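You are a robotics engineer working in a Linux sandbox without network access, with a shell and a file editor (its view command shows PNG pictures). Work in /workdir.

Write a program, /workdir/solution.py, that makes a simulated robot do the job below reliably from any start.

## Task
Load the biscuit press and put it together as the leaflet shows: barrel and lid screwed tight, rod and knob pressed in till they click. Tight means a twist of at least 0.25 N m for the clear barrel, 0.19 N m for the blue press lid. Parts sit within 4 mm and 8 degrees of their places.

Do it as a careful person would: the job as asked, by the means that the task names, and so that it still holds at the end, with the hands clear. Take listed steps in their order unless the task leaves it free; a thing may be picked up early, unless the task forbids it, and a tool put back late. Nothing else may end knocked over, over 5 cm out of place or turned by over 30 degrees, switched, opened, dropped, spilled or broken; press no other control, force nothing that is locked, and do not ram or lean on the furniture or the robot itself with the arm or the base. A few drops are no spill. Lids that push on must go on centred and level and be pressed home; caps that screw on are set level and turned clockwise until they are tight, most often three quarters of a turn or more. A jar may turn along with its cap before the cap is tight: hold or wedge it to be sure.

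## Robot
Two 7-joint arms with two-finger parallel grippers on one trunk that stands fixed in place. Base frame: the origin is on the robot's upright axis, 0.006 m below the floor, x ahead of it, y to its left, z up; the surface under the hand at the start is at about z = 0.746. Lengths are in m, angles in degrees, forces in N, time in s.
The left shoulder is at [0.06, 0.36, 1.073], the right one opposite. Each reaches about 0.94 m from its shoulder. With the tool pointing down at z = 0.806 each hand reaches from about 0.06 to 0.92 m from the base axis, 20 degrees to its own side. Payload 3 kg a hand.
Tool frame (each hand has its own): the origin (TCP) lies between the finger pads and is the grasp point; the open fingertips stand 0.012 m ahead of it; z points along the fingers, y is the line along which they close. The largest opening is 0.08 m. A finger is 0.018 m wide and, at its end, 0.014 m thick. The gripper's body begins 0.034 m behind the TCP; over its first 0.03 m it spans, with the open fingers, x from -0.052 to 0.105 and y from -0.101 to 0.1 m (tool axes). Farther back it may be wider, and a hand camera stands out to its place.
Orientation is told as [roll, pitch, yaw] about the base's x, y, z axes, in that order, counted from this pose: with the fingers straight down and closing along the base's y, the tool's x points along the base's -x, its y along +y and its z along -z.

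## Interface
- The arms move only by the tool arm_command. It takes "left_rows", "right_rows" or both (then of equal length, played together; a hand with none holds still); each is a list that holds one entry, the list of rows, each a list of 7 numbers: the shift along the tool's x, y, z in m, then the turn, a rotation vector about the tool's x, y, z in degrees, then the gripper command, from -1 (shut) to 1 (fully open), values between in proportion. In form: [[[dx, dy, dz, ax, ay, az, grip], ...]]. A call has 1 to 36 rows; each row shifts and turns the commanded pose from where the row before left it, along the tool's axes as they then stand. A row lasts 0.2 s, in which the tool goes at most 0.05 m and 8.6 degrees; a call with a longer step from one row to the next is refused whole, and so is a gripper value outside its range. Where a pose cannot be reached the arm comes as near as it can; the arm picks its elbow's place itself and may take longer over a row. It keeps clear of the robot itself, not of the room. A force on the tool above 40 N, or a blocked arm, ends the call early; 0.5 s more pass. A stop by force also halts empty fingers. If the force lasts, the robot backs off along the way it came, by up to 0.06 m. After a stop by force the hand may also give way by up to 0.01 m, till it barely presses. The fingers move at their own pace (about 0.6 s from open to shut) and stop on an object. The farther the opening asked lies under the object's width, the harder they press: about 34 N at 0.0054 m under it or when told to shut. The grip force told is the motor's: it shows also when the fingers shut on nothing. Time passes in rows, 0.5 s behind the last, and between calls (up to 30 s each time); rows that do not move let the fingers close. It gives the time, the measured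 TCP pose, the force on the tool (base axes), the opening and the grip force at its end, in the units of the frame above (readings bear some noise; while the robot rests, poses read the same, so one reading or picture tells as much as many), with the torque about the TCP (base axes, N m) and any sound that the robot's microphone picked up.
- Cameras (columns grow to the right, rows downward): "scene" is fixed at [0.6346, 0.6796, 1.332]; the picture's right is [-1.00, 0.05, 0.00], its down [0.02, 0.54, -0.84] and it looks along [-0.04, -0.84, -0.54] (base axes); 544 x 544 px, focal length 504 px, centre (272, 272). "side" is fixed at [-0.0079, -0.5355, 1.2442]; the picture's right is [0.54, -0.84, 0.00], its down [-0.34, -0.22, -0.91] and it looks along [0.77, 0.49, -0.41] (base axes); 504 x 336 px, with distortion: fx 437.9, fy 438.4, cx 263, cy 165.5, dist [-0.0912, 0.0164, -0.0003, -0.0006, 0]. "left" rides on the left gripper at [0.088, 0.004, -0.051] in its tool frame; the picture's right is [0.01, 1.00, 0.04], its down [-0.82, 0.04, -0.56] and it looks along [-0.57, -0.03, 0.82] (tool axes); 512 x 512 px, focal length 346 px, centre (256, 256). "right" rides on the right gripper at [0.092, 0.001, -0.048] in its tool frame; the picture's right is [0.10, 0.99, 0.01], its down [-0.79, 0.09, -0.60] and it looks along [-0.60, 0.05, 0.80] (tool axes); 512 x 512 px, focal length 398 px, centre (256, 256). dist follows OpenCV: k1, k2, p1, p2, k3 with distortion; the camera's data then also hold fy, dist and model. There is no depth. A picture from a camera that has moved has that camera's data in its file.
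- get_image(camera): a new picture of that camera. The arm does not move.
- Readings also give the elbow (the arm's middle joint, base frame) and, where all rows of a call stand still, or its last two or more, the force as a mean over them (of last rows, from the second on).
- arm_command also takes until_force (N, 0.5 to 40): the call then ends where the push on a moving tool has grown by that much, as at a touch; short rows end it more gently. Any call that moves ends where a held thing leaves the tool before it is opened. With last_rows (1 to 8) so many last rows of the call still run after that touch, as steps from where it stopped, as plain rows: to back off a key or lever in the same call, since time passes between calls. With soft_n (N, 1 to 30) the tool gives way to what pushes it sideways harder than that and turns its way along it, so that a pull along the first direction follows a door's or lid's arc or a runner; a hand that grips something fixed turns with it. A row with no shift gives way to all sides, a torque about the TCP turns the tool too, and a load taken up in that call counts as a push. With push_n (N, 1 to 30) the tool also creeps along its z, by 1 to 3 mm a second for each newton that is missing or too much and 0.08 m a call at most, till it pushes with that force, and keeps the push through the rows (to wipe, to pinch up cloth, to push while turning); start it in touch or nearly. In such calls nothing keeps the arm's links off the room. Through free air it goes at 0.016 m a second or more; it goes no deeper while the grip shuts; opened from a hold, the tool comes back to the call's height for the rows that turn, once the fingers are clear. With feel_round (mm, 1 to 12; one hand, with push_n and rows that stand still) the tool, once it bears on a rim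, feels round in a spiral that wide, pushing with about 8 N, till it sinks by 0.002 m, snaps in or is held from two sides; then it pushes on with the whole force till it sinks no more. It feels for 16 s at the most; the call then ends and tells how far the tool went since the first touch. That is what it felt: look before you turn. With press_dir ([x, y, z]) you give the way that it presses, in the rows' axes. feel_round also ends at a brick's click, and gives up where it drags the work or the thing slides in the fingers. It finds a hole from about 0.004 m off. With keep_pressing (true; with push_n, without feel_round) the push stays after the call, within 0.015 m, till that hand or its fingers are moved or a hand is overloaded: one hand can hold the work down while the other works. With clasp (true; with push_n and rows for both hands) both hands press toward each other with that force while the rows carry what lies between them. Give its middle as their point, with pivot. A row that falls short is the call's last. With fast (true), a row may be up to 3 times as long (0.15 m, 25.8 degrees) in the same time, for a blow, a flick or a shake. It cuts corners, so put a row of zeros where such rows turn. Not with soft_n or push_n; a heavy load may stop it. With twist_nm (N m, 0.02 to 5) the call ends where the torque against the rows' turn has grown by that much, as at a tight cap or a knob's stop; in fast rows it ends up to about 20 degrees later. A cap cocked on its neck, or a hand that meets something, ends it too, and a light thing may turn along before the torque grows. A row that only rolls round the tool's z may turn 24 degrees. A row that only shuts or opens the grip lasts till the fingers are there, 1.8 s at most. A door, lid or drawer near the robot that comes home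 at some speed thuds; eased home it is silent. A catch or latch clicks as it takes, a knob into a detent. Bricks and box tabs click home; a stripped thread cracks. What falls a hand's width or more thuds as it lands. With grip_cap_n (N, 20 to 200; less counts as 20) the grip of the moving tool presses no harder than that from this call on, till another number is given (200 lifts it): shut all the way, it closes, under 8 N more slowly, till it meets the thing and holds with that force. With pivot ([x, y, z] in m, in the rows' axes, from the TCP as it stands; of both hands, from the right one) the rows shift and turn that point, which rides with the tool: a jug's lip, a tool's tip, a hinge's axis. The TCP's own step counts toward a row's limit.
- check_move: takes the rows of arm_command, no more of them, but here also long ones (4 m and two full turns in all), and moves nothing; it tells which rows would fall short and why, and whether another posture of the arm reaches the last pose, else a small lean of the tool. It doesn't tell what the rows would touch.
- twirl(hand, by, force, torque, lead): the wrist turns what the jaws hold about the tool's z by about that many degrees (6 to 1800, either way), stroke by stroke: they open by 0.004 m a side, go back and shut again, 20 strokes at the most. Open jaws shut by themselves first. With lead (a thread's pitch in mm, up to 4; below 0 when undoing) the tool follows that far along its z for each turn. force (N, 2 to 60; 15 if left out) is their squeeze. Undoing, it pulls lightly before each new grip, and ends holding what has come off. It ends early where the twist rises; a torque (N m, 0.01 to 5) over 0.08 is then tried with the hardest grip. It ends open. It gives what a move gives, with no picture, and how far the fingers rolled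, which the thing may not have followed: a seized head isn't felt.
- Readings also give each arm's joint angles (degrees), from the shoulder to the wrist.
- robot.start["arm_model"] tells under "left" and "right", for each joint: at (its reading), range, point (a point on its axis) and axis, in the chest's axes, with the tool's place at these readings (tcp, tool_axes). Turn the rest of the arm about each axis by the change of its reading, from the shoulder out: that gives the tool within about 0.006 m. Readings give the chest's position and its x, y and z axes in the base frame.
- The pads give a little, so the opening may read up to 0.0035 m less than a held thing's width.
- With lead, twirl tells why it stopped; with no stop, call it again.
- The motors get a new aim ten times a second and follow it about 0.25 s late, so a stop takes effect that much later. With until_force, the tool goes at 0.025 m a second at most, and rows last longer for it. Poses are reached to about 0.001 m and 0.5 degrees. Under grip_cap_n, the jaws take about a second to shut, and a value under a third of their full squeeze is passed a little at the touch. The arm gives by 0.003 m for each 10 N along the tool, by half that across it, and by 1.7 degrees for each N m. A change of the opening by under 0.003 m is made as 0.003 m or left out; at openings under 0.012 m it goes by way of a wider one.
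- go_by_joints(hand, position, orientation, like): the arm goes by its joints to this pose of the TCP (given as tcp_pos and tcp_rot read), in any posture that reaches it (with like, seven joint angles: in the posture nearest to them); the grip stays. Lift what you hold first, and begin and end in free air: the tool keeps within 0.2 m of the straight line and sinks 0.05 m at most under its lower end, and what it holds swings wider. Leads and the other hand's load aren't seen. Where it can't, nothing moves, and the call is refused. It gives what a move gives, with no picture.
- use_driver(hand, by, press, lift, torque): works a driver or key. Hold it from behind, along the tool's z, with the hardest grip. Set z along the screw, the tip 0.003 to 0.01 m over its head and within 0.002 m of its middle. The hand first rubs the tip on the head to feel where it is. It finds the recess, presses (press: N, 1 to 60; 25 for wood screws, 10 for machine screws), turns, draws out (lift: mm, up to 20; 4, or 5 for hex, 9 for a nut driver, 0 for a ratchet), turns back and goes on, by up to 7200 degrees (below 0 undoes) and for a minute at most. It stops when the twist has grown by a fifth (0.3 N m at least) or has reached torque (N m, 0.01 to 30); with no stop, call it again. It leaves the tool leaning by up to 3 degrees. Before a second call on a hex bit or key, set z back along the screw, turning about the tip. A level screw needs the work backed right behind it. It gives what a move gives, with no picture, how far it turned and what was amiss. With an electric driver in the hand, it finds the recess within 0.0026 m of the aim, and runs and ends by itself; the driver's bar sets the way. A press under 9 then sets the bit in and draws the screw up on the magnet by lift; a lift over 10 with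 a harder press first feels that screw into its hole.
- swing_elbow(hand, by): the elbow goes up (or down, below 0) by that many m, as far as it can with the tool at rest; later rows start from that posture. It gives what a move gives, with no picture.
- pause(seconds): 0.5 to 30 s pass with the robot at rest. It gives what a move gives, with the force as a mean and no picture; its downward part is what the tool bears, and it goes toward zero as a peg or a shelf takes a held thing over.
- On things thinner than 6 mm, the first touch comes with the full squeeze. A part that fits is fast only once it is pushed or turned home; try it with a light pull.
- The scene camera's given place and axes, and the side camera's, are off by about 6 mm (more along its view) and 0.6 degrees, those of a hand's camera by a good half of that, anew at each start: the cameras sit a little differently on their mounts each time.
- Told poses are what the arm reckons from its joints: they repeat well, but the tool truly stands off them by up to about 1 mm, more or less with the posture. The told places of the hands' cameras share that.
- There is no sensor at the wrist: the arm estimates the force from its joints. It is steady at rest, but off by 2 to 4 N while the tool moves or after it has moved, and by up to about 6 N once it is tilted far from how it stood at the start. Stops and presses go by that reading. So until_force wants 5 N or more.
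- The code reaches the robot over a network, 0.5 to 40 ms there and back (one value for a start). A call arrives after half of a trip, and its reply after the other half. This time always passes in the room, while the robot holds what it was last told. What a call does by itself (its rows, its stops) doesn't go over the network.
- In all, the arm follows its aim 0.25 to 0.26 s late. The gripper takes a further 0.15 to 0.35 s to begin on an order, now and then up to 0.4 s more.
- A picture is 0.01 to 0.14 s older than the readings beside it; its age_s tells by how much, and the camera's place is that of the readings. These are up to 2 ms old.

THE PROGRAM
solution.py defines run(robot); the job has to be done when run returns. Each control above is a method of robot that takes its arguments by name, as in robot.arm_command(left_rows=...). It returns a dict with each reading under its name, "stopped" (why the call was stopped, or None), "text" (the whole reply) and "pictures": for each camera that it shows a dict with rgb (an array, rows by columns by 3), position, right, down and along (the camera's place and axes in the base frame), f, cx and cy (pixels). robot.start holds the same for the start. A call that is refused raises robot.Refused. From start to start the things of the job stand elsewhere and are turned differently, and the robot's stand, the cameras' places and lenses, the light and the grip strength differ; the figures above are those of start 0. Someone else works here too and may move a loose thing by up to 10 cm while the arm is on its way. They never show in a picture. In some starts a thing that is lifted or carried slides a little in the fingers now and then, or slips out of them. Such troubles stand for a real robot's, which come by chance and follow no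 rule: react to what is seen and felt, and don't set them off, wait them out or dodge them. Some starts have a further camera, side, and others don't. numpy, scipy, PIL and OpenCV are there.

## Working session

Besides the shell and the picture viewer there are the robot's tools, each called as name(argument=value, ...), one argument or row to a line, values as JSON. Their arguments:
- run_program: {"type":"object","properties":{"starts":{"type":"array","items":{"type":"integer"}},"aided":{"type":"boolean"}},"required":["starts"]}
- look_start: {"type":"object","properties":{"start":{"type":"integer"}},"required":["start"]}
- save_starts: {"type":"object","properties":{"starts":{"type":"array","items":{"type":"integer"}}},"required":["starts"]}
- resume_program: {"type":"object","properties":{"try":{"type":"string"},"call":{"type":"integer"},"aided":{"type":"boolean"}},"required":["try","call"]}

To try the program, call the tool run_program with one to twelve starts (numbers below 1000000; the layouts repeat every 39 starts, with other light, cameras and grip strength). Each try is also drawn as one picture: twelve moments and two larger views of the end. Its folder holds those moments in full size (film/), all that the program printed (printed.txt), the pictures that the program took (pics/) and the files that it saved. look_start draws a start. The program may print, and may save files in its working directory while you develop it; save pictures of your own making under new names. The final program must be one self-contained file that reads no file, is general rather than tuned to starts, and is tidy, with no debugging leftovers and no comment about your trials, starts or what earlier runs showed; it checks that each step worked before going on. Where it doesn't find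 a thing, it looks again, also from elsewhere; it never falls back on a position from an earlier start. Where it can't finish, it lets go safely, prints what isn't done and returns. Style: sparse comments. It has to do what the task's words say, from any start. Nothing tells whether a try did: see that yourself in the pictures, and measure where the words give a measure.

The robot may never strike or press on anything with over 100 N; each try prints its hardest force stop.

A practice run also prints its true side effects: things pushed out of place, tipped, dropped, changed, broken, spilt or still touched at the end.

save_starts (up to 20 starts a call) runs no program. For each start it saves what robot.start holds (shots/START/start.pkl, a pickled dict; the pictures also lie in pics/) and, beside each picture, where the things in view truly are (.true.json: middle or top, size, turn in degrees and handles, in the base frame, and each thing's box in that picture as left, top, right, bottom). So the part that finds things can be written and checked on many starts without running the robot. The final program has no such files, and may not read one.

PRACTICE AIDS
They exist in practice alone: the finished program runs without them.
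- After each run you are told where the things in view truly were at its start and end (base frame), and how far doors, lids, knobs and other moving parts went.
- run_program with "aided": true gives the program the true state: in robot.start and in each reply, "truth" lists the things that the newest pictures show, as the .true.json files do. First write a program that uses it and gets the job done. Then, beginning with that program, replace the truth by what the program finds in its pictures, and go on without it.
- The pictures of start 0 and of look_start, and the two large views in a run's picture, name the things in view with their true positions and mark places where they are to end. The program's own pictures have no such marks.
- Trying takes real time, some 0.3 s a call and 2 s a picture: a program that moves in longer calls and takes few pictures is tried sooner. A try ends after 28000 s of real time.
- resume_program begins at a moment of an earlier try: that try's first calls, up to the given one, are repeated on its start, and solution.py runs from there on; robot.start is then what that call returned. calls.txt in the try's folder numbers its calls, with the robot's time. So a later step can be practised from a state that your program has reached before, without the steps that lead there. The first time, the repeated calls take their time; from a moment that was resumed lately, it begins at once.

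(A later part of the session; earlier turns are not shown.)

```bash
cd /workdir && wc -l dev/*.py && cat dev/task.py
```

```text
   25 dev/base0.py
   46 dev/base1.py
  212 dev/core.py
   79 dev/dbg.py
   24 dev/dbg_old.py
  126 dev/find.py
   18 dev/main.py
  141 dev/parts.py
  121 dev/plan.py
  151 dev/scene.py
  512 dev/task.py
  120 dev/view.py
 1575 total
# In nominal mm: the width at which a part is gripped, how far below its top the pads' middle goes when it stands
# and when it lies, the height of its bottom in the finished press, and how much higher it stands when only set in place.
Fitting = collections.namedtuple("Fitting", "width depth depth_lying seat proud")
FITTINGS = {
    "foot": Fitting(57.5, 10, 9, 0, 0),
    "disc": Fitting(47, 2, 1.5, 12.5, 0),
    "barrel": Fitting(47, 13, 18, 15.5, 6),
    "dough": Fitting(39, 14, 32, 15.5, 0),
    "piston": Fitting(20, 1.5, 3, 95.5, 0),
    "rod": Fitting(8, 15, 42, 107.5, 1.3),
    "lid": Fitting(57, 8, 9, 105.5, 6.5),
    "collar": Fitting(23, 0.5, 5, 131.5, 0),
    "handle": Fitting(22, 5, 5, 171.5, 0),
    "knob": Fitting(23, 7, 5, 189.5, 1),
}
TILTS = 0, 10, -10, 20, -20, 30, -28, 40
SIDEWAYS = 90, 80, 100, 70, 110, 60, 120
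YAWS = range(-180, 180, 15)
LID_TILT = 43
PITCH = 0.003
TIGHT = 0.55


def top_of(part):
    return part.centre + Z * (part.surface()[:, 2].max() - part.centre[2])


def heading(vector):
    return np.degrees(np.arctan2(vector[1], vector[0]))


def pads_at(point, yaw, tilt):
    return backed(tool_pose(point, yaw, tilt), 0.0035)


class Job:
    def __init__(self, robot):
        Part.scale = 1.0
        self.rig = Rig(robot)
        self.arms = self.rig.arms
        self.scene = Scene()
        self.plan = Planner(self.scene)
        self.parts, self.press = self.scene.parts, self.scene.press

    # Looking

    def survey(self, aside=0.0):
        stations = []
        for arm in self.arms:
            self.plan.park(arm.other)
            for x, y, lean in ((0.45, 0.36, 52), (0.6, 0.38, 22), (0.6, 0.13, 22), (0.45, 0.1, 52), (0.38, 0.13, 12), (0.38, 0.38, 12)):
                tool = self.plan.station(arm, x + aside, y + aside, lean)
                views = []
                with contextlib.suppress(Cramped):
                    for step in (-X, 0 * X, Y * arm.sign):
                        self.plan.travel(arm, shift(step * 0.045) @ tool, OPEN)
                        views.append(arm.view())
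                    stations.append((views[1], views[0], views[2]))
        self.scene.read(stations)

    def view(self, arm):
        view = arm.view()
        for part in arm.load:
            view.blank(part.surface() * 1.06 - part.centre * 0.06)
        return view

    def circle_round(self, arm, part, tool, near=0.05):
        """Two pictures down the tool's axis, rolled against each other, so that the camera's errors cancel."""
        for held, grip in arm.load.items():
            shell = held.surface(grip) - arm.eye
            near = max(near, arm.eye[2] + (shell[:, 2] * (arm.eye[0] + part.radius + 0.004) / -shell[:, 0]).max())
        aimed = shift(top_of(part) - tool[:3, 3]) @ tool
        options = [(400 * extra + 0.5 * (90 - abs(roll)), arm,
                    [backed(aimed, near + extra) @ turn(Z * angle) for angle in np.linspace(roll, 0, 7)])
                   for extra in (0, 0.025, 0.055, 0.1, 0.16) for roll in (90, -90, 60, -60, 35, -35)]
        opening = None if arm.load else OPEN
        poses = self.plan.choose(options, opening or arm.width)[1]
        self.plan.travel(arm, poses[0], opening)
        first = self.view(arm)
        if not arm.move(poses[-1], swing=15):
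            raise Trouble(f"the {arm.side} arm stopped on its way")
        return [first, self.view(arm)]

    def locate(self, arm, part, tool):
        views = self.circle_round(arm, part, tool)
        result = fit([part], views, [0.01, 0.01, 0.0007, 0, 0, 5 * part.directed, 0.01], arm.mount_slack, roam=0.012)
        if result.score < 0.2:
            self.scene.mistakes[part].append(part.centre)
            raise Trouble(f"the {part.name} is not where it was seen")
        part.pose = result.motion @ part.pose

    def locate_press(self, arm, views):
        marks = [part for part in self.press if part.name not in ("disc", "dough")]
        result = fit(marks, views, [0.01, 0.01, 0, 0, 0, 0, 0], arm.mount_slack, cover=self.press, roam=0.012)
        if result.score < 0.2:
            raise Trouble("the press is not where it was")
        for part in self.press:
            part.pose = result.motion @ part.pose

    def calibrate(self, arm):
        """Fits the camera's mount and the parts' scale to pictures of the foot from all round."""
        foot = self.parts["foot"]
        self.plan.park(arm.other)
        views = (self.circle_round(arm, foot, tool_pose(foot.centre, 0), 0.15)
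                 + self.circle_round(arm, foot, tool_pose(foot.centre, 30 * arm.sign))
                 + self.circle_round(arm, foot, tool_pose(foot.centre, -170 * arm.sign)))
        result = fit([foot], views, [0.01, 0.01, 0, 0, 0, 0, 0.01], arm.mount_slack, roam=0.012)
        if result.score < 0.2:
            raise Trouble("the foot is not where it was put")
        foot.pose = result.motion @ foot.pose
        Part.scale *= 1 + result.growth / 2
        arm.mount_error += result.mount
        arm.mount_slack = (0.0005, 0.05)

    def touch_table(self, spot):
        start = spot + Z * (self.scene.table + 0.03)
        arm, (tool, _) = self.plan.choose([(0, arm, [tool_pose(start, yaw), tool_pose(start - Z * 0.018, yaw)])
                                           for arm in self.arms for yaw in YAWS], 0)
        self.plan.park(arm.other)
        self.plan.travel(arm, tool, 0)
        while not arm.move(raised(tool, -0.035), step=0.002, until_force=6):
            level = arm.pose[2, 3]
            arm.nudge(-Z * 0.002)
            if level - arm.pose[2, 3] < 0.001:
                self.scene.set_table(arm.pose[2, 3] - 0.012)
                arm.move(tool)
                return
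        arm.move(tool)
        raise Trouble("the table is not where it was seen")

    # Taking and putting

    def grasps(self, part, tilts, skews):
        """Costs and tool poses for taking the part as it rests. Fingers that come askew turn the part as they shut."""
        fitting = FITTINGS[part.name]
        if part.lying:
            ends = [part.pose[:3, 2], -part.pose[:3, 2]][:1 + part.reversible]
            for end, tilt, roll, skew in itertools.product(ends, (45, 0, -15, -25, -30, -36), (0, 8, -8, 15, -15, 22, -22), skews):
                point = part.centre + end * (part.length / 2 - mm(fitting.depth_lying))
                tool = turn(end * roll, point) @ pads_at(point, heading(end) + skew + 180 * (tilt <= 0), tilt)
                yield 1.5 * abs(roll) + 2 * abs(skew) - 0.5 * abs(tilt), tool
        else:
            along = heading(part.pose[:3, 0])
            yaws = [(skew, along + skew + half) for skew in (*skews, 11, -11) for half in (0, 180)]
            for (skew, yaw), tilt in itertools.product(yaws if part.bar else [(0, yaw) for yaw in YAWS], tilts):
                yield abs(tilt - tilts[0]) + 2 * abs(skew), pads_at(top_of(part) - Z * mm(fitting.depth), yaw, tilt)

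    def choose_grasp(self, part, tilts, skews, arms):
        floor = self.scene.table + mm(25.5 * bool(part.stand)) + 0.0015
        for margin in (0.016 + 0.0005 * max(skews), 0.007):
            opening = min(OPEN, mm(FITTINGS[part.name].width) + margin)
            options = []
            for cost, tool in self.grasps(part, tilts, skews):
                tips = lowest(finger_boxes(opening), tool)
                poses = [raised(tool, max(0, floor - tips)), raised(tool, top_of(part)[2] + 0.012 - tips)]
                options += [(cost + 2000 * max(0, floor - tips), arm, poses) for arm in arms]
            with contextlib.suppress(Cramped):
                return opening, *self.plan.choose(options, opening, [part])
        raise Cramped(f"there is no room to take the {part.name}")

    def pick(self, part, tilts, skews=(0,)):
        _, arm, (tool, _) = self.choose_grasp(part, tilts, skews, self.arms)
        self.plan.park(arm.other)
        self.locate(arm, part, tool)
        opening, arm, (tool, above) = self.choose_grasp(part, tilts, skews, [arm])
        self.plan.travel(arm, above, opening)
        self.reach(arm, tool, above)
        if not self.grip(arm, part):
            arm.jaws(opening)
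            arm.move(above)
            raise Trouble(f"the fingers missed the {part.name}")
        if part.reversible and (tool[:3, 3] - part.centre) @ part.pose[:3, 2] < 0:
            part.pose = part.pose @ turn(X * 180)
        # The pads centre the part and line it up.
        grip = np.linalg.solve(arm.pose, part.pose)
        axis = grip[:3, 2]
        grip = turn(np.degrees(np.cross(axis, unit(axis * [1, 0, 1])))) @ grip
        arm.load = {part: shift(-Y * grip[1, 3]) @ grip}
        self.in_hand(arm)
        if not arm.nudge(Z * 0.02, step=0.007):
            raise Trouble(f"the {part.name} did not come up")
        self.in_hand(arm)
        return arm

    def in_hand(self, arm):
        (part, grip), = arm.load.items()
        part.pose = arm.pose @ grip
        return fit([part], [arm.view()], [0.004, 0.0003, 0.004, 0, 4, 0, 0], axes=arm.pose[:3, :3], roam=0.008)

    def reach(self, arm, goal, retreat):
        """Moves the open fingers round something, and backs out if they meet it."""
        for _ in range(2):
            if arm.trim(goal, step=0.005, until_force=7):
                return
        arm.move(retreat)
        raise Trouble("something is in the fingers' way")

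    def grip(self, arm, part, width=None):
        width = mm(width or FITTINGS[part.name].width)
        if part.name != "dough":
            arm.jaws(0)
            return abs(arm.width - width) < 0.0045
        # The dough dents, so the fingers are driven to a width rather than shut.
        arm.jaws(width + 0.003)
        for squeeze in (0.0035, 0.0067, 0.01):
            arm.jaws(width - squeeze)
            for _ in range(2):
                arm.follow([arm.aim] * 5)
            if arm.reading("finger_force") > 1.5:
                return True
        return False

    def release(self, arm, rise=0.03):
        arm.load = {}
        arm.jaws(arm.width + 0.014)
        arm.nudge(Z * rise, step=0.015)

    def set_down(self, arm, wish=None):
        """Puts the held part on a free spot: upright, or on its side if it is held by its lower end."""
        (part, grip), = arm.load.items()
        part.stand = 0
        rest = np.linalg.inv(grip)
        if rest[2, 2] > 0.2:
            rest = turn(unit(np.cross(Z, rest[:3, 2])) * 90) @ rest
        options = []
        for rank, spot in enumerate(itertools.islice(self.scene.free_spots(wish or (0.52, 0.22 * arm.sign), [part]), 5)):
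            for yaw in YAWS:
                tool = self.scene.resting(part, shift(spot) @ turn(Z * yaw) @ rest @ grip) @ np.linalg.inv(grip)
                tool = raised(tool, max(0, self.scene.table + 0.005 - lowest(body_boxes(arm), tool)))
                options.append((10 * rank, arm, [raised(tool, 0.012), tool, raised(tool, 0.04)]))
        above, tool, _ = self.plan.choose(options, arm.width + 0.014)[1]
        self.plan.travel(arm, above)
        self.in_hand(arm)
        arm.trim(raised(tool, -0.003), step=0.002, until_force=5)
        part.pose = self.scene.resting(part, shift(part.centre - (tool @ grip)[:3, 3]) @ tool @ grip)
        self.release(arm, 0.04)

    def take(self, part):
        """Picks a part up the way its fitting needs, by way of a free spot if it lies wrong or is hard to get at."""
        for _ in range(5):
            if part.pose is None:
                raise Trouble(f"the {part.name} is not to be seen")
            inverted = part.pose[2, 2] < -0.7 and not part.reversible
            if part.name == "rod" or not part.lying and not inverted:
                with contextlib.suppress(Cramped):
                    return self.pick(part, {"barrel": (0,), "lid": (LID_TILT,)}.get(part.name, TILTS))
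            try:
                arm = self.pick(part, (47, 42) if inverted else TILTS)
            except Cramped:
                arm = self.pick(part, (*TILTS, 47), (0, 20, -20, 35, -35))
            self.set_down(arm)
        raise Trouble(f"the {part.name} cannot be taken")

    def summit(self):
        return max(top_of(part)[2] for part in self.press)

    def seat(self, part, proud=0):
        """The height of the part's middle in the press."""
        return self.scene.table + mm(FITTINGS[part.name].seat + proud) + part.length / 2

    def add(self, name, onto):
        part, mate = self.parts[name], self.parts[onto]
        arm = self.take(part)
        grip = arm.load[part]
        summit = self.summit()

        def holding(yaw):
            return shift([*top_of(mate)[:2], summit + part.length / 2]) @ turn(Z * yaw) @ np.linalg.inv(grip)

        # The handle goes crosswise to the hand that will steady the rod.
        yaws = (0, 10, -10, 180, 170, -170) if part.bar else YAWS
        options = [(0, arm, [raised(holding(yaw), 0.03), backed(holding(yaw), 0.06) @ turn(Z * roll)]) for yaw in yaws for roll in (60, -60)]
        tool = self.plan.choose(options, arm.width)[1][0]
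        yaw = heading((tool @ grip)[:3, 0])
        views = self.circle_round(arm, mate, tool)
        self.locate_press(arm, views)
        if onto in ("piston", "rod"):
            mate.pose = fit([mate], views, [0.002, 0.002, 0.001, 0, 0, 0, 0], arm.mount_slack, cover=self.press, roam=0.002).motion @ mate.pose
        entry = holding(yaw)
        depth = summit + part.length / 2 - self.seat(part, FITTINGS[name].proud)
        if name in ("disc", "dough", "piston"):
            depth = min(depth, lowest(finger_boxes(0), entry) - summit - (0.004 if name == "dough" else 0.001))
        elif name == "collar":
            depth = entry[2, 3] + 0.028 - summit
        self.plan.travel(arm, raised(entry, max(0, -depth) + 0.012))
        self.in_hand(arm)
        self.sink(arm, raised(entry, max(0, -depth)), max(0, depth))
        self.release(arm)
        part.pose = shift([*mate.centre[:2], self.seat(part, FITTINGS[name].proud)]) @ turn(Z * yaw)
        self.press.append(part)
        self.check(arm, part)

    def sink(self, arm, entry, depth):
        """Lowers the held part from the entry pose, feeling for the way in."""
        for height in (0.007, 0.003):
            arm.trim(raised(entry, height))
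        across = entry[:3, 1]
        along = np.cross(across, Z)
        for a, b in ((0, 0), (0.8, 0), (-0.8, 0), (0, 0.8), (0, -0.8), (1.6, 0), (-1.6, 0), (1, 1), (-1, -1), (1, -1), (-1, 1)):
            goal = shift((a * along + b * across) / 1000 - Z * depth) @ entry
            if a or b:
                arm.nudge(Z * 0.005)
                arm.trim(raised(goal, arm.pose[2, 3] - goal[2, 3] - 0.001))
            while True:
                if arm.trim(goal, step=0.003, until_force=5) or arm.pose[2, 3] - goal[2, 3] < 0.0015:
                    return
                level = arm.pose[2, 3]
                arm.nudge(-Z * 0.003, step=0.001)
                if level - arm.pose[2, 3] < 0.0013:
                    break
        arm.trim(raised(entry, 0.02))
        raise Trouble("the part does not go in")

    def check(self, arm, part):
        views = self.circle_round(arm, max(self.press, key=lambda other: top_of(other)[2]), tool_pose(part.centre, -30 * arm.sign))
        self.locate_press(arm, views)
        cover = [other for other in self.press if other.name != "barrel" or part.name != "dough"]
        result = fit([part], views, [0.001, 0.001, 0.01, 0, 0, 10 * part.directed, 0], arm.mount_slack, cover=cover, roam=0.012)
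        return result

    # Work for two hands

    def roles(self):
        """The arm that works on the press, and the one that holds it, which makes way for now."""
        arm = max(self.arms, key=lambda one: one.sign * self.press[0].centre[1])
        self.plan.park(arm.other)
        return arm, arm.other

    def hold_poses(self, holder, point, yaw, tilt):
        tool = pads_at(point, yaw * holder.sign, tilt)
        return [backed(tool, 0.09), backed(tool, 0.04), tool]

    @contextlib.contextmanager
    def steadied(self, holder, part, height, width, yaws=SIDEWAYS, tilts=(88,), back=0):
        """Holds the press from the side at that height."""
        opening = min(OPEN, mm(width) + 0.04)
        options = [(0.7 * abs(yaw - yaws[0]) + 3 * abs(tilt - tilts[0]), holder,
                    self.hold_poses(holder, [*part.centre[:2], height], yaw, tilt)) for yaw in yaws for tilt in tilts]
        poses = self.plan.choose(options, opening, self.press, alone=True)[1]
        self.plan.travel(holder, poses[0], opening)
        before = part.centre
        self.locate_press(holder, [self.view(holder)])
        start, near, tool = shift(part.centre - before) @ poses
        holder.move(near, step=0.02)
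        self.reach(holder, backed(tool, back), start)
        try:
            for _ in range(3):
                if self.grip(holder, part, width):
                    break
                holder.jaws(opening)
                holder.nudge(Z * 0.0015)
            else:
                raise Trouble(f"the {part.name} could not be held")
            yield
        finally:
            holder.aim = holder.pose
            holder.jaws(opening)
            holder.move(backed(holder.aim, 0.09), step=0.02)

    @contextlib.contextmanager
    def enclosed(self, arm, part, yaws, tilt, span):
        """Has the open fingers round a part of the press, midway in a stroke."""
        opening = 2 * part.radius + 0.02
        options = []
        for yaw in yaws:
            tool = pads_at(top_of(part) - Z * mm(FITTINGS[part.name].depth), yaw * arm.sign, tilt)
            options.append((abs(yaw - yaws[0]), arm, [turn(Z * span * share, part.centre) @ tool for share in (0, 0.5, -0.5)]))
        middle = self.plan.choose(options, opening, self.press)[1][0]
        above = raised(middle, max(0.035, self.summit() - middle[2, 3] - 0.015))
        self.plan.travel(arm, above, opening)
        self.reach(arm, middle, above)
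        try:
            yield middle
        finally:
            arm.load, arm.aim = {}, arm.pose
            arm.jaws(opening)
            arm.nudge(Z * (above[2, 3] - middle[2, 3]), step=0.02)

    def screw(self, arm, part, middle, span, turned=0, holder=None):
        """Turns the part clockwise, stroke by stroke: until it is tight against the holder, or without one until it is nearly home."""
        def at(angle, depth=0):
            return turn(Z * angle, part.centre) @ raised(middle, -depth - sunk)

        def twist():
            return abs(holder.reading("torque")[2] - slack)

        sunk = 0
        for _ in range(18):
            arm.jaws(2 * part.radius + 0.02)
            angle = (middle[:3, :3] @ between(middle, arm.pose)[1])[2]
            arm.aim = arm.pose
            arm.move(*[at(a) for a in np.linspace(angle, span / 2, int(abs(span / 2 - angle) / 8) + 2)[1:]])
            slack = holder and holder.reading("torque")[2]
            if not self.grip(arm, part):
                raise Trouble(f"the fingers missed the {part.name}")
            arm.move(at(span / 2, 0.003))
            level, angle, bound = arm.pose[2, 3], span / 2, False
            while angle > 8 - span / 2 and not bound:
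                pace = 8 if turned < 500 else 3
                if arm.move(*[at(a, 0.003 + PITCH * (span / 2 - a) / 360) for a in np.arange(angle - pace, -span / 2 - 1, -pace)], twist_nm=0.5):
                    break
                bound = not holder
                for step in range(12 * bool(holder)):
                    arm.move(turn(Z * -1.5, part.centre) @ arm.aim)
                    if twist() > TIGHT:
                        return sunk + level - arm.pose[2, 3]
                    if step > 3 and twist() < 0.2:
                        break
                angle = (middle[:3, :3] @ between(middle, arm.pose)[1])[2]
            sunk += level - arm.pose[2, 3]
            turned += span
            arm.nudge(Z * (arm.pose[2, 3] - arm.aim[2, 3]))
            if not holder and (bound or turned >= 720 and sunk > 0.004):
                return sunk
        raise Trouble(f"the {part.name} does not get tight")

    def tighten_barrel(self):
        foot, barrel = self.parts["foot"], self.parts["barrel"]
        arm, holder = self.roles()
        self.check(arm, barrel)
        # The foot is too low to be held on the table, so the press is lifted for the last turn.
        options = [(500 * lift + 0.7 * abs(yaw - 90), holder, self.hold_poses(holder, foot.centre + Z * lift, yaw, 88))
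                   for lift in (0.055, 0.08, 0.11, 0.15, 0.2) for yaw in SIDEWAYS]
        lift = self.plan.choose(options, OPEN, self.press, alone=True)[1][-1][2, 3] - foot.centre[2] + 0.005
        with self.enclosed(arm, barrel, (-90, -75, -105), 0, 120) as middle:
            barrel.pose = raised(barrel.pose, -self.screw(arm, barrel, middle, 120))
            middle[2, 3] = arm.pose[2, 3]
            arm.load = {part: np.linalg.solve(arm.pose, part.pose) for part in self.press}
            try:
                arm.move(raised(arm.pose, 0.01), raised(middle, lift), step=0.02)
                arm.load = {}
                with self.steadied(holder, foot, foot.centre[2], 57):
                    self.screw(arm, barrel, arm.pose, 80, 720, holder)
            finally:
                arm.trim(raised(arm.pose, middle[2, 3] - arm.pose[2, 3] + 0.006), step=0.02)
                arm.nudge(-Z * 0.012, step=0.002, until_force=5)
                for part in self.press:
                    part.pose = shift([*part.centre[:2], self.seat(part)])

    def tighten_lid(self):
        barrel, lid = self.parts["barrel"], self.parts["lid"]
        arm, holder = self.roles()
        self.check(arm, lid)
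        with self.enclosed(arm, lid, (68, 80, 56, 92), LID_TILT, 80) as middle:
            with self.steadied(holder, barrel, self.scene.table + mm(105.5) - 0.02, 46, (100, 90, 110, 120), (88, 83)):
                self.screw(arm, lid, middle, 80, 0, holder)
        lid.pose[2, 3] = self.seat(lid)

    def click(self, name, held, height, width, **hold):
        """Presses a part home with shut fingertips, while the other hand takes the load off the dough."""
        part = self.parts[name]
        arm, holder = self.roles()
        self.plan.park(arm)
        clicks = self.rig.clicks
        with self.steadied(holder, self.parts[held], self.scene.table + height, width, **hold):
            # Turned askew to the holder, the hand passes beside the holder's camera.
            options = [(0, arm, [tool_pose(top_of(part) + Z * 0.022, heading(-holder.pose[:3, 2]) + askew)]) for askew in (42, -42)]
            above = self.plan.choose(options, 0, self.press, alone=True)[1][0]
            self.plan.travel(arm, raised(above, 0.03), 0)
            arm.trim(above, step=0.015)
            arm.trim(raised(above, -0.02), step=0.002, until_force=6)
            for _ in range(14):
                arm.nudge(-Z * 0.002, step=0.001)
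                if self.rig.clicks > clicks or abs(arm.reading("force")[2]) > 33:
                    break
            arm.move(raised(above, 0.04), step=0.015)
        if self.rig.clicks == clicks:
            raise Trouble(f"the {name} did not click")
        part.pose[2, 3] = self.seat(part)

    # The job

    def stand_foot(self):
        foot = self.parts["foot"]
        self.touch_table(next(self.scene.free_spots((0.5, 0))))
        arm = self.take(foot)
        self.set_down(arm, (0.5, 0))
        for each in (arm, arm.other):
            self.calibrate(each)
        self.press.append(foot)

    def free_hands(self):
        for arm in self.arms:
            if arm.load and arm.gripping:
                with contextlib.suppress(Trouble):
                    self.set_down(arm)
            if not arm.gripping:
                arm.load = {}
        for arm in sorted(self.arms, key=lambda one: -one.pose[2, 3]):
            with contextlib.suppress(Trouble):
                self.plan.park(arm)

    def steps(self):
        return [
            ("look over the table", self.survey),
            ("stand the foot", self.stand_foot),
            ("lay in the star disc", lambda: self.add("disc", "foot")),
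            ("set in the barrel", lambda: self.add("barrel", "foot")),
            ("screw the barrel tight", self.tighten_barrel),
            ("load the dough", lambda: self.add("dough", "barrel")),
            ("put in the piston", lambda: self.add("piston", "barrel")),
            ("set in the rod", lambda: self.add("rod", "piston")),
            ("click the rod home", lambda: self.click("rod", "piston", mm(115.5) + 0.011, 20)),
            ("set on the lid", lambda: self.add("lid", "rod")),
            ("screw the lid tight", self.tighten_lid),
            ("slip on the collar", lambda: self.add("collar", "rod")),
            ("slip on the handle", lambda: self.add("handle", "rod")),
            ("set on the knob", lambda: self.add("knob", "rod")),
            ("click the knob home", lambda: self.click("knob", "rod", mm(161), 11, tilts=(92,), back=0.002)),
        ]
```

```bash
cd /workdir && cat dev/core.py dev/main.py dev/dbg.py
```

```text
"""Loads and assembles the biscuit press with two arms, guided by the hand cameras."""
import collections
import contextlib
import functools
import itertools

import cv2
import numpy as np
from scipy import ndimage
from scipy.spatial import cKDTree
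from scipy.spatial.transform import Rotation

X, Y, Z = np.eye(3)
OPEN = 0.08
TABLE = 0.746


class Trouble(Exception):
    """A step did not work out."""


class Cramped(Trouble):
    """The hand has no room or no reach for a move."""


# Poses are 4 x 4 matrices in the base frame; angles are in degrees.

def unit(v):
    return v / np.maximum(np.linalg.norm(v, axis=-1, keepdims=True), 1e-12)


def shift(v):
    pose = np.eye(4)
    pose[:3, 3] = v
    return pose


def turn(vector, about=(0, 0, 0)):
    pose = np.eye(4)
    pose[:3, :3] = cv2.Rodrigues(np.radians(np.array(vector, float)))[0]
    pose[:3, 3] = about - pose[:3, :3] @ about
    return pose


def apply(pose, points):
    return points @ pose[:3, :3].T + pose[:3, 3]


def between(a, b):
    """Shift and rotation vector that lead from pose a to pose b, in a's axes."""
    step = np.linalg.solve(a, b)
    return step[:3, 3], Rotation.from_matrix(step[:3, :3]).as_rotvec(degrees=True)


def tool_pose(point, yaw=0, tilt=0):
    """Fingers down and closing level. A positive tilt raises the camera's side."""
    return shift(point) @ turn(Z * yaw) @ turn(Y * (180 + tilt))


def subdivide(start, goals, step, swing):
    path = []
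    for goal in goals:
        travel = goal[:3, 3] - start[:3, 3]
        spin = between(start, goal)[1]
        count = int(max(np.linalg.norm(travel) / step, np.linalg.norm(spin) / swing) - 1e-6) + 1
        path += [shift(travel * i / count) @ start @ turn(spin * i / count) for i in range(1, count + 1)]
        start = goal
    return path


class Chain:
    """Kinematics of one arm, for many postures at once."""

    REST = np.array([0, 0, 0, 120, 0, 60, -45.0])

    def __init__(self, model, start):
        chest = shift(start["chest position"])
        chest[:3, :3] = np.transpose(start["chest axes"])
        tool = shift(model["tcp"])
        tool[:3, :3] = np.transpose(model["tool_axes"])
        self.tool = chest @ tool
        self.points = apply(chest, np.array(model["point"]))
        self.axes = unit(np.array(model["axis"]) @ chest[:3, :3].T)
        self.at = np.array(model["at"])
        self.low, self.high = np.transpose(model["range"]) + [[8], [-8]]
        self.low[3], self.low[4], self.high[4] = 42, -125, 125  # elbow not quite stretched, wrist not flipped

    def forward(self, joints):
        pose = np.tile(np.eye(4), (len(joints), 1, 1))
        points, axes = [], []
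        for point, axis, angle in zip(self.points, self.axes, np.radians(joints - self.at).T):
            points.append(pose[:, :3, :3] @ point + pose[:, :3, 3])
            axes.append(pose[:, :3, :3] @ axis)
            link = np.tile(np.eye(4), (len(joints), 1, 1))
            link[:, :3, :3] = Rotation.from_rotvec(angle[:, None] * axis).as_matrix()
            link[:, :3, 3] = point - link[:, :3, :3] @ point
            pose = pose @ link
        return pose @ self.tool, np.stack(points, 1), np.stack(axes, 1)

    def solve(self, goals, rounds=36):
        """Joint angles for each goal, and by how much they miss it."""
        goals = np.reshape(goals, (-1, 4, 4))
        joints = np.tile(self.REST, (len(goals), 1))
        for i in range(rounds):
            tool, points, axes = self.forward(joints)
            spin = Rotation.from_matrix(goals[:, :3, :3] @ tool[:, :3, :3].transpose(0, 2, 1)).as_rotvec()
            error = np.hstack([goals[:, :3, 3] - tool[:, :3, 3], 0.2 * spin])
            rates = np.concatenate([np.cross(axes, tool[:, None, :3, 3] - points), 0.2 * axes], 2)
            jacobian = rates.transpose(0, 2, 1)
            relax = np.radians(self.REST - joints)[..., None] * (0.15 if i < rounds - 6 else 0)
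            relax[:, 6] = 0
            step = relax + rates @ np.linalg.solve(jacobian @ rates + 2e-4 * np.eye(6),
                                                   error[..., None] - jacobian @ relax)
            step = np.degrees(step[..., 0])
            joints += step / np.maximum(1, np.abs(step).max(1, keepdims=True) / 20)
            joints[:, :6] = np.clip(joints[:, :6], self.low[:6], self.high[:6])
        joints[:, 6] = (joints[:, 6] - self.REST[6] + 180) % 360 - 180 + self.REST[6]
        overwound = np.abs(joints[:, 6] - joints[:, 6].clip(self.low[6], self.high[6]))
        return joints, np.linalg.norm(error, axis=1) + 0.0012 * overwound


class Arm:
    def __init__(self, rig, side):
        self.rig, self.side = rig, side
        self.sign = 1 if side == "left" else -1
        self.chain = Chain(rig.reply["arm_model"][side], rig.reply)
        self.aim = self.pose
        self.opening = OPEN
        self.load = {}  # held parts, with their poses in the tool frame
        picture = rig.reply["pictures"][side]
        self.eye = apply(np.linalg.inv(self.pose), np.array(picture["position"]))
        along = picture["along"] @ self.pose[:3, :3]
        self.pitch = np.degrees(np.arctan2(-along[0], along[2]))
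        self.mount_error, self.mount_slack = np.zeros(6), (0.003, 0.35)

    def reading(self, name):
        return np.array(self.rig.reply[f"{self.side}_{name}"])

    @property
    def pose(self):
        roll, pitch, yaw = self.reading("tcp_rot")
        return shift(self.reading("tcp_pos")) @ turn(Z * yaw) @ turn(Y * pitch) @ turn(X * roll) @ turn(Y * 180)

    @property
    def width(self):
        return float(self.reading("gripper_width"))

    @property
    def other(self):
        return next(arm for arm in self.rig.arms if arm is not self)

    @property
    def gripping(self):
        return self.width > 0.002 and self.reading("finger_force") > 0.5

    def follow(self, path, **options):
        """Plays one row per pose; returns False if the arm stopped early."""
        grip = float(min(1, 2 * self.opening / OPEN - 1))
        alarms = 0
        while path:
            piece, path = path[:36], path[36:]
            rows = [[*np.concatenate(between(a, b)).tolist(), grip] for a, b in zip([self.aim, *piece], piece)]
            self.aim = piece[-1]
            if self.rig.command(**{f"{self.side}_rows": [rows]}, **options):
                continue
            if not self.load or "left the tool" not in str(self.rig.reply["stopped"]):
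                return False
            alarms += 1  # a light grip on a soft part gives false ones
            if not self.gripping or alarms > 12:
                raise Trouble(f"the {list(self.load)[-1].name} slipped out of the fingers")
            left = [np.linalg.norm(np.hstack(between(self.aim, pose)) * np.repeat([300, 1], 3)) for pose in piece]
            path = subdivide(self.aim, piece[np.argmin(left):], 0.045, 8.5) + path
        return True

    def move(self, *goals, step=0.045, swing=8.4, **options):
        return self.follow(subdivide(self.aim, goals, step, swing), **options)

    def nudge(self, vector, **options):
        return self.move(shift(vector) @ self.aim, **options)

    def trim(self, goal, **options):
        """Moves by what the readings show to be left, which takes out the arm's lag."""
        self.aim = self.pose
        return self.move(goal, **options)

    def jaws(self, opening):
        self.opening = min(opening, OPEN)
        return self.follow([self.aim])

    def view(self):
        picture = self.rig.robot.get_image(camera=self.side)["pictures"][self.side]
        return View(picture, self.pose, self.width, self.mount_error)


class Rig:
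    def __init__(self, robot):
        self.robot, self.reply = robot, robot.start
        self.clicks = 0
        self.arms = [Arm(self, "left"), Arm(self, "right")]

    def command(self, **arguments):
        self.reply = self.robot.arm_command(**arguments)
        self.clicks += any(word in str(self.reply.get("heard")) for word in ("snap", "click"))
        cut = self.reply["stopped"] or any("out of reach" in key for key in self.reply)
        for arm in self.arms:
            for part, grip in arm.load.items():
                part.pose = arm.pose @ grip
            if cut:
                arm.aim = arm.pose
        return not cut


def run(robot):
    job = Job(robot)
    steps = job.steps()
    failures = 0
    while steps and failures < 2:
        name, step = steps[0]
        try:
            if failures:
                job.survey(aside=0.02 * (failures % 3 - 1))
            step()
            steps, failures = steps[1:], 0
        except (Trouble, robot.Refused) as trouble:
            print(f"Could not {name}: {trouble}")
            failures += 1
            job.free_hands()
    job.free_hands()
    if steps:
        print("Not done:", ", ".join(name for name, _ in steps))


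import pickle, traceback, time, os, json
T = {}; LOG = []; FITS = []; STATES = {}; N = [0]; OUT = open('trace.txt', 'w')
def say(*a): print(*a, file=OUT, flush=True)
def _f(v, k=1000, d=1): return '[' + ' '.join(f'{x * k:.{d}f}' for x in np.ravel(v)) + ']'
class Spy:
    def __init__(s, robot): s.r = robot; s.start = s.take(robot.start); s.Refused = robot.Refused
    def take(s, r):
        for t in r.get('truth', []):
            n = t['name'].split()[-1] if t['name'] != 'chilled dough log' else 'dough'; t['call'] = N[0]; T[n] = t
        return r
    def get_image(s, **a): N[0] += 1; return s.take(s.r.get_image(**a))
    def go_by_joints(s, **a): N[0] += 1; say('  . go_by_joints', a); return s.take(s.r.go_by_joints(**a))
    def arm_command(s, **a):
        N[0] += 1; l = s.take(s.r.arm_command(**a)); h = 'left' if 'left_rows' in a else 'right'; o = 'right' if h == 'left' else 'left'
        ex = {k[:40]: str(v)[:(30 if 'changed by as much' in str(v) else 75 if k == 'stopped' else 160)] for k, v in l.items() if not k.startswith(('stops so far', 'stopped in', 'left_', 'right_', 'chest', 'truth', 'pictures', 'text', 'left joints', 'right joints', 'arm_model')) and k != 't' and v is not None}
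        who = [f.name for f in traceback.extract_stack() if f.name not in ('follow', 'move', 'command', 'arm_command', 'w', '<lambda>', '__enter__', '__exit__')][-2:]
        say('  .', N[0], '/'.join(who), h[0], len(a[h + '_rows'][0]), round(l['t']), _f(l[h + '_tcp_pos']), _f(l[h + '_tcp_rot'], 1, 0), 'F', _f(l[h + '_force'], 1, 0), 'Tz', l[h + '_torque'][2], l[o + '_torque'][2], 'w %.1f' % (1e3 * l[h + '_gripper_width']), l[h + '_finger_force'], ('!! %s' % ex) if ex else '', _f(l[h + '_joint angles'], 1, 0) if 'reach,' in str(ex) else '')
        return l
_view = Arm.view
def view(a):
    v = _view(a); v.n = N[0]; v.side = a.side
    LOG.append(dict(n=N[0], side=a.side, tool=v.tool, width=v.width, error=a.mount_error.copy(), k=Part.scale, table=JOB.scene.table, load={p.name: g for p, g in a.load.items()},
                    poses={p.name: p.pose.copy() for p in JOB.scene.placed()}, press=[p.name for p in JOB.press], T={n: t for n, t in T.items() if n in SHAPES}))
    return v
Arm.view = view
_fit = fit
def fit(group, views, freedom, *a, **k):
    r = _fit(group, views, freedom, *a, **k); who = [f.name for f in traceback.extract_stack() if f.name[0] != '<'][-2]; p = group[-1]; c = (r.motion @ p.pose)[:3, 3]; A = k.get('axes', np.eye(3))
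    if not views or who in ('spot', 'ranked', 'refined'): return r
    FITS.append(dict(who=who, group={q.name: q.pose.copy() for q in group}, views=[v.n for v in views], freedom=freedom, cover={q.name: q.pose.copy() for q in k.get('cover', ())}, result=tuple(r)))
    t = T.get(p.name)
    say('  fit', who, p.name, [v.n for v in views][-2:], 'at', _f(c), 'moved', _f((c - p.centre) @ A), 'rot %.1f' % sum(between(np.eye(4), r.motion)[1] @ A), ('err %s%s tilt %s' % (_f((c - t['centre']) @ A), '' if t['call'] >= views[0].n else '(old)', t.get('tilt'))) if t else '', 'grow %.1f%%' % (100 * r.growth) if r.growth else '', *(['mount', _f(r.mount[:3]), _f(r.mount[3:], 1, 2)] if who == 'calibrate' else []), 'score %.2f' % r.score)
    return r
def snapshot(name):
    S = JOB.scene
    STATES[N[0]] = dict(name=name, k=Part.scale, table=S.table, clutter=S.clutter, bare=S.bare, press=[p.name for p in S.press], clicks=JOB.rig.clicks,
        parts={n: (None if p.pose is None else p.pose.copy(), p.stand) for n, p in S.parts.items()}, reply={k: v for k, v in JOB.rig.reply.items() if k not in ('pictures', 'truth')},
        arms=[dict(aim=a.aim.copy(), opening=a.opening, mount_error=a.mount_error.copy(), mount_slack=a.mount_slack, eye=a.eye, pitch=a.pitch, load={p.name: g for p, g in a.load.items()}) for a in JOB.arms])
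def restore(job, st):
    S = job.scene; Part.scale, S.table, S.clutter, S.bare = st['k'], st['table'], st['clutter'], st['bare']; S.press[:] = [S.parts[n] for n in st['press']]
    for n, (pose, stand) in st['parts'].items(): S.parts[n].pose, S.parts[n].stand = pose, stand
    for a, d in zip(job.arms, st['arms']): a.__dict__.update(d); a.load = {S.parts[n]: g for n, g in d['load'].items()}
def wrap(cls, name):
    f = getattr(cls, name)
    def w(s, *a, **k):
        say(' >', name, N[0], *[getattr(x, 'name', None) or getattr(x, 'side', None) or (x if isinstance(x, str) else '') for x in a])
        try: return f(s, *a, **k)
        except Trouble as e: say(' <', name, N[0], 'TROUBLE', e); raise
    setattr(cls, name, w)
for _n in 'survey pick set_down screw'.split(): wrap(Job, _n)
_init = Job.__init__; _steps = Job.steps
def init(s, r):
    global JOB; JOB = s; _init(s, r)
def steps(s):
    def one(name, step):
        def w():
            snapshot(name); say('STEP', N[0], name)
            try: step()
            except Exception as e:
                snapshot(name); say('FAILED', N[0], name, repr(e)[:200], [f.name for f in traceback.extract_tb(e.__traceback__) if f.name not in ('w', '<lambda>', '__enter__')]); raise
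        return name, w
    out = [one(*x) for x in _steps(s)]
    if s.rig.reply['t'] > 1:
        d, n = open('/workdir/resume.txt').read().split()[:2]; N[0] = int(n); st = pickle.load(open(f'/workdir/runs/{d}/log.pkl', 'rb'))[2][N[0]]; restore(s, st)
        out = out[[x[0] for x in out].index(st['name']):]
        if 'recover' in open('/workdir/resume.txt').read(): s.free_hands(); s.survey()
    return out
Job.__init__ = init; Job.steps = steps
_run = run
def run(robot):
    try:
        _run(Spy(robot))
        if T: JOB.rig.robot.get_image(camera='scene')
    except Exception: say('CRASH', traceback.format_exc()); print('CRASH')
    say('END t %.0f k %.4f table %.4f cpu %.0f' % (JOB.rig.reply['t'], Part.scale, JOB.scene.table or 0, time.process_time()))
    if 'foot' in T: say('SEAT', *[f"{n} {_f(np.array(T[n]['centre']) - [*T['foot']['centre'][:2], JOB.seat(p)], d=0)}{T[n].get('tilt') or ''}" for n, p in JOB.parts.items() if n in T and p in JOB.press])
    pickle.dump((LOG, FITS, STATES, {k: v for k, v in robot.start.items() if k != 'truth'}), open('log.pkl', 'wb'))
```

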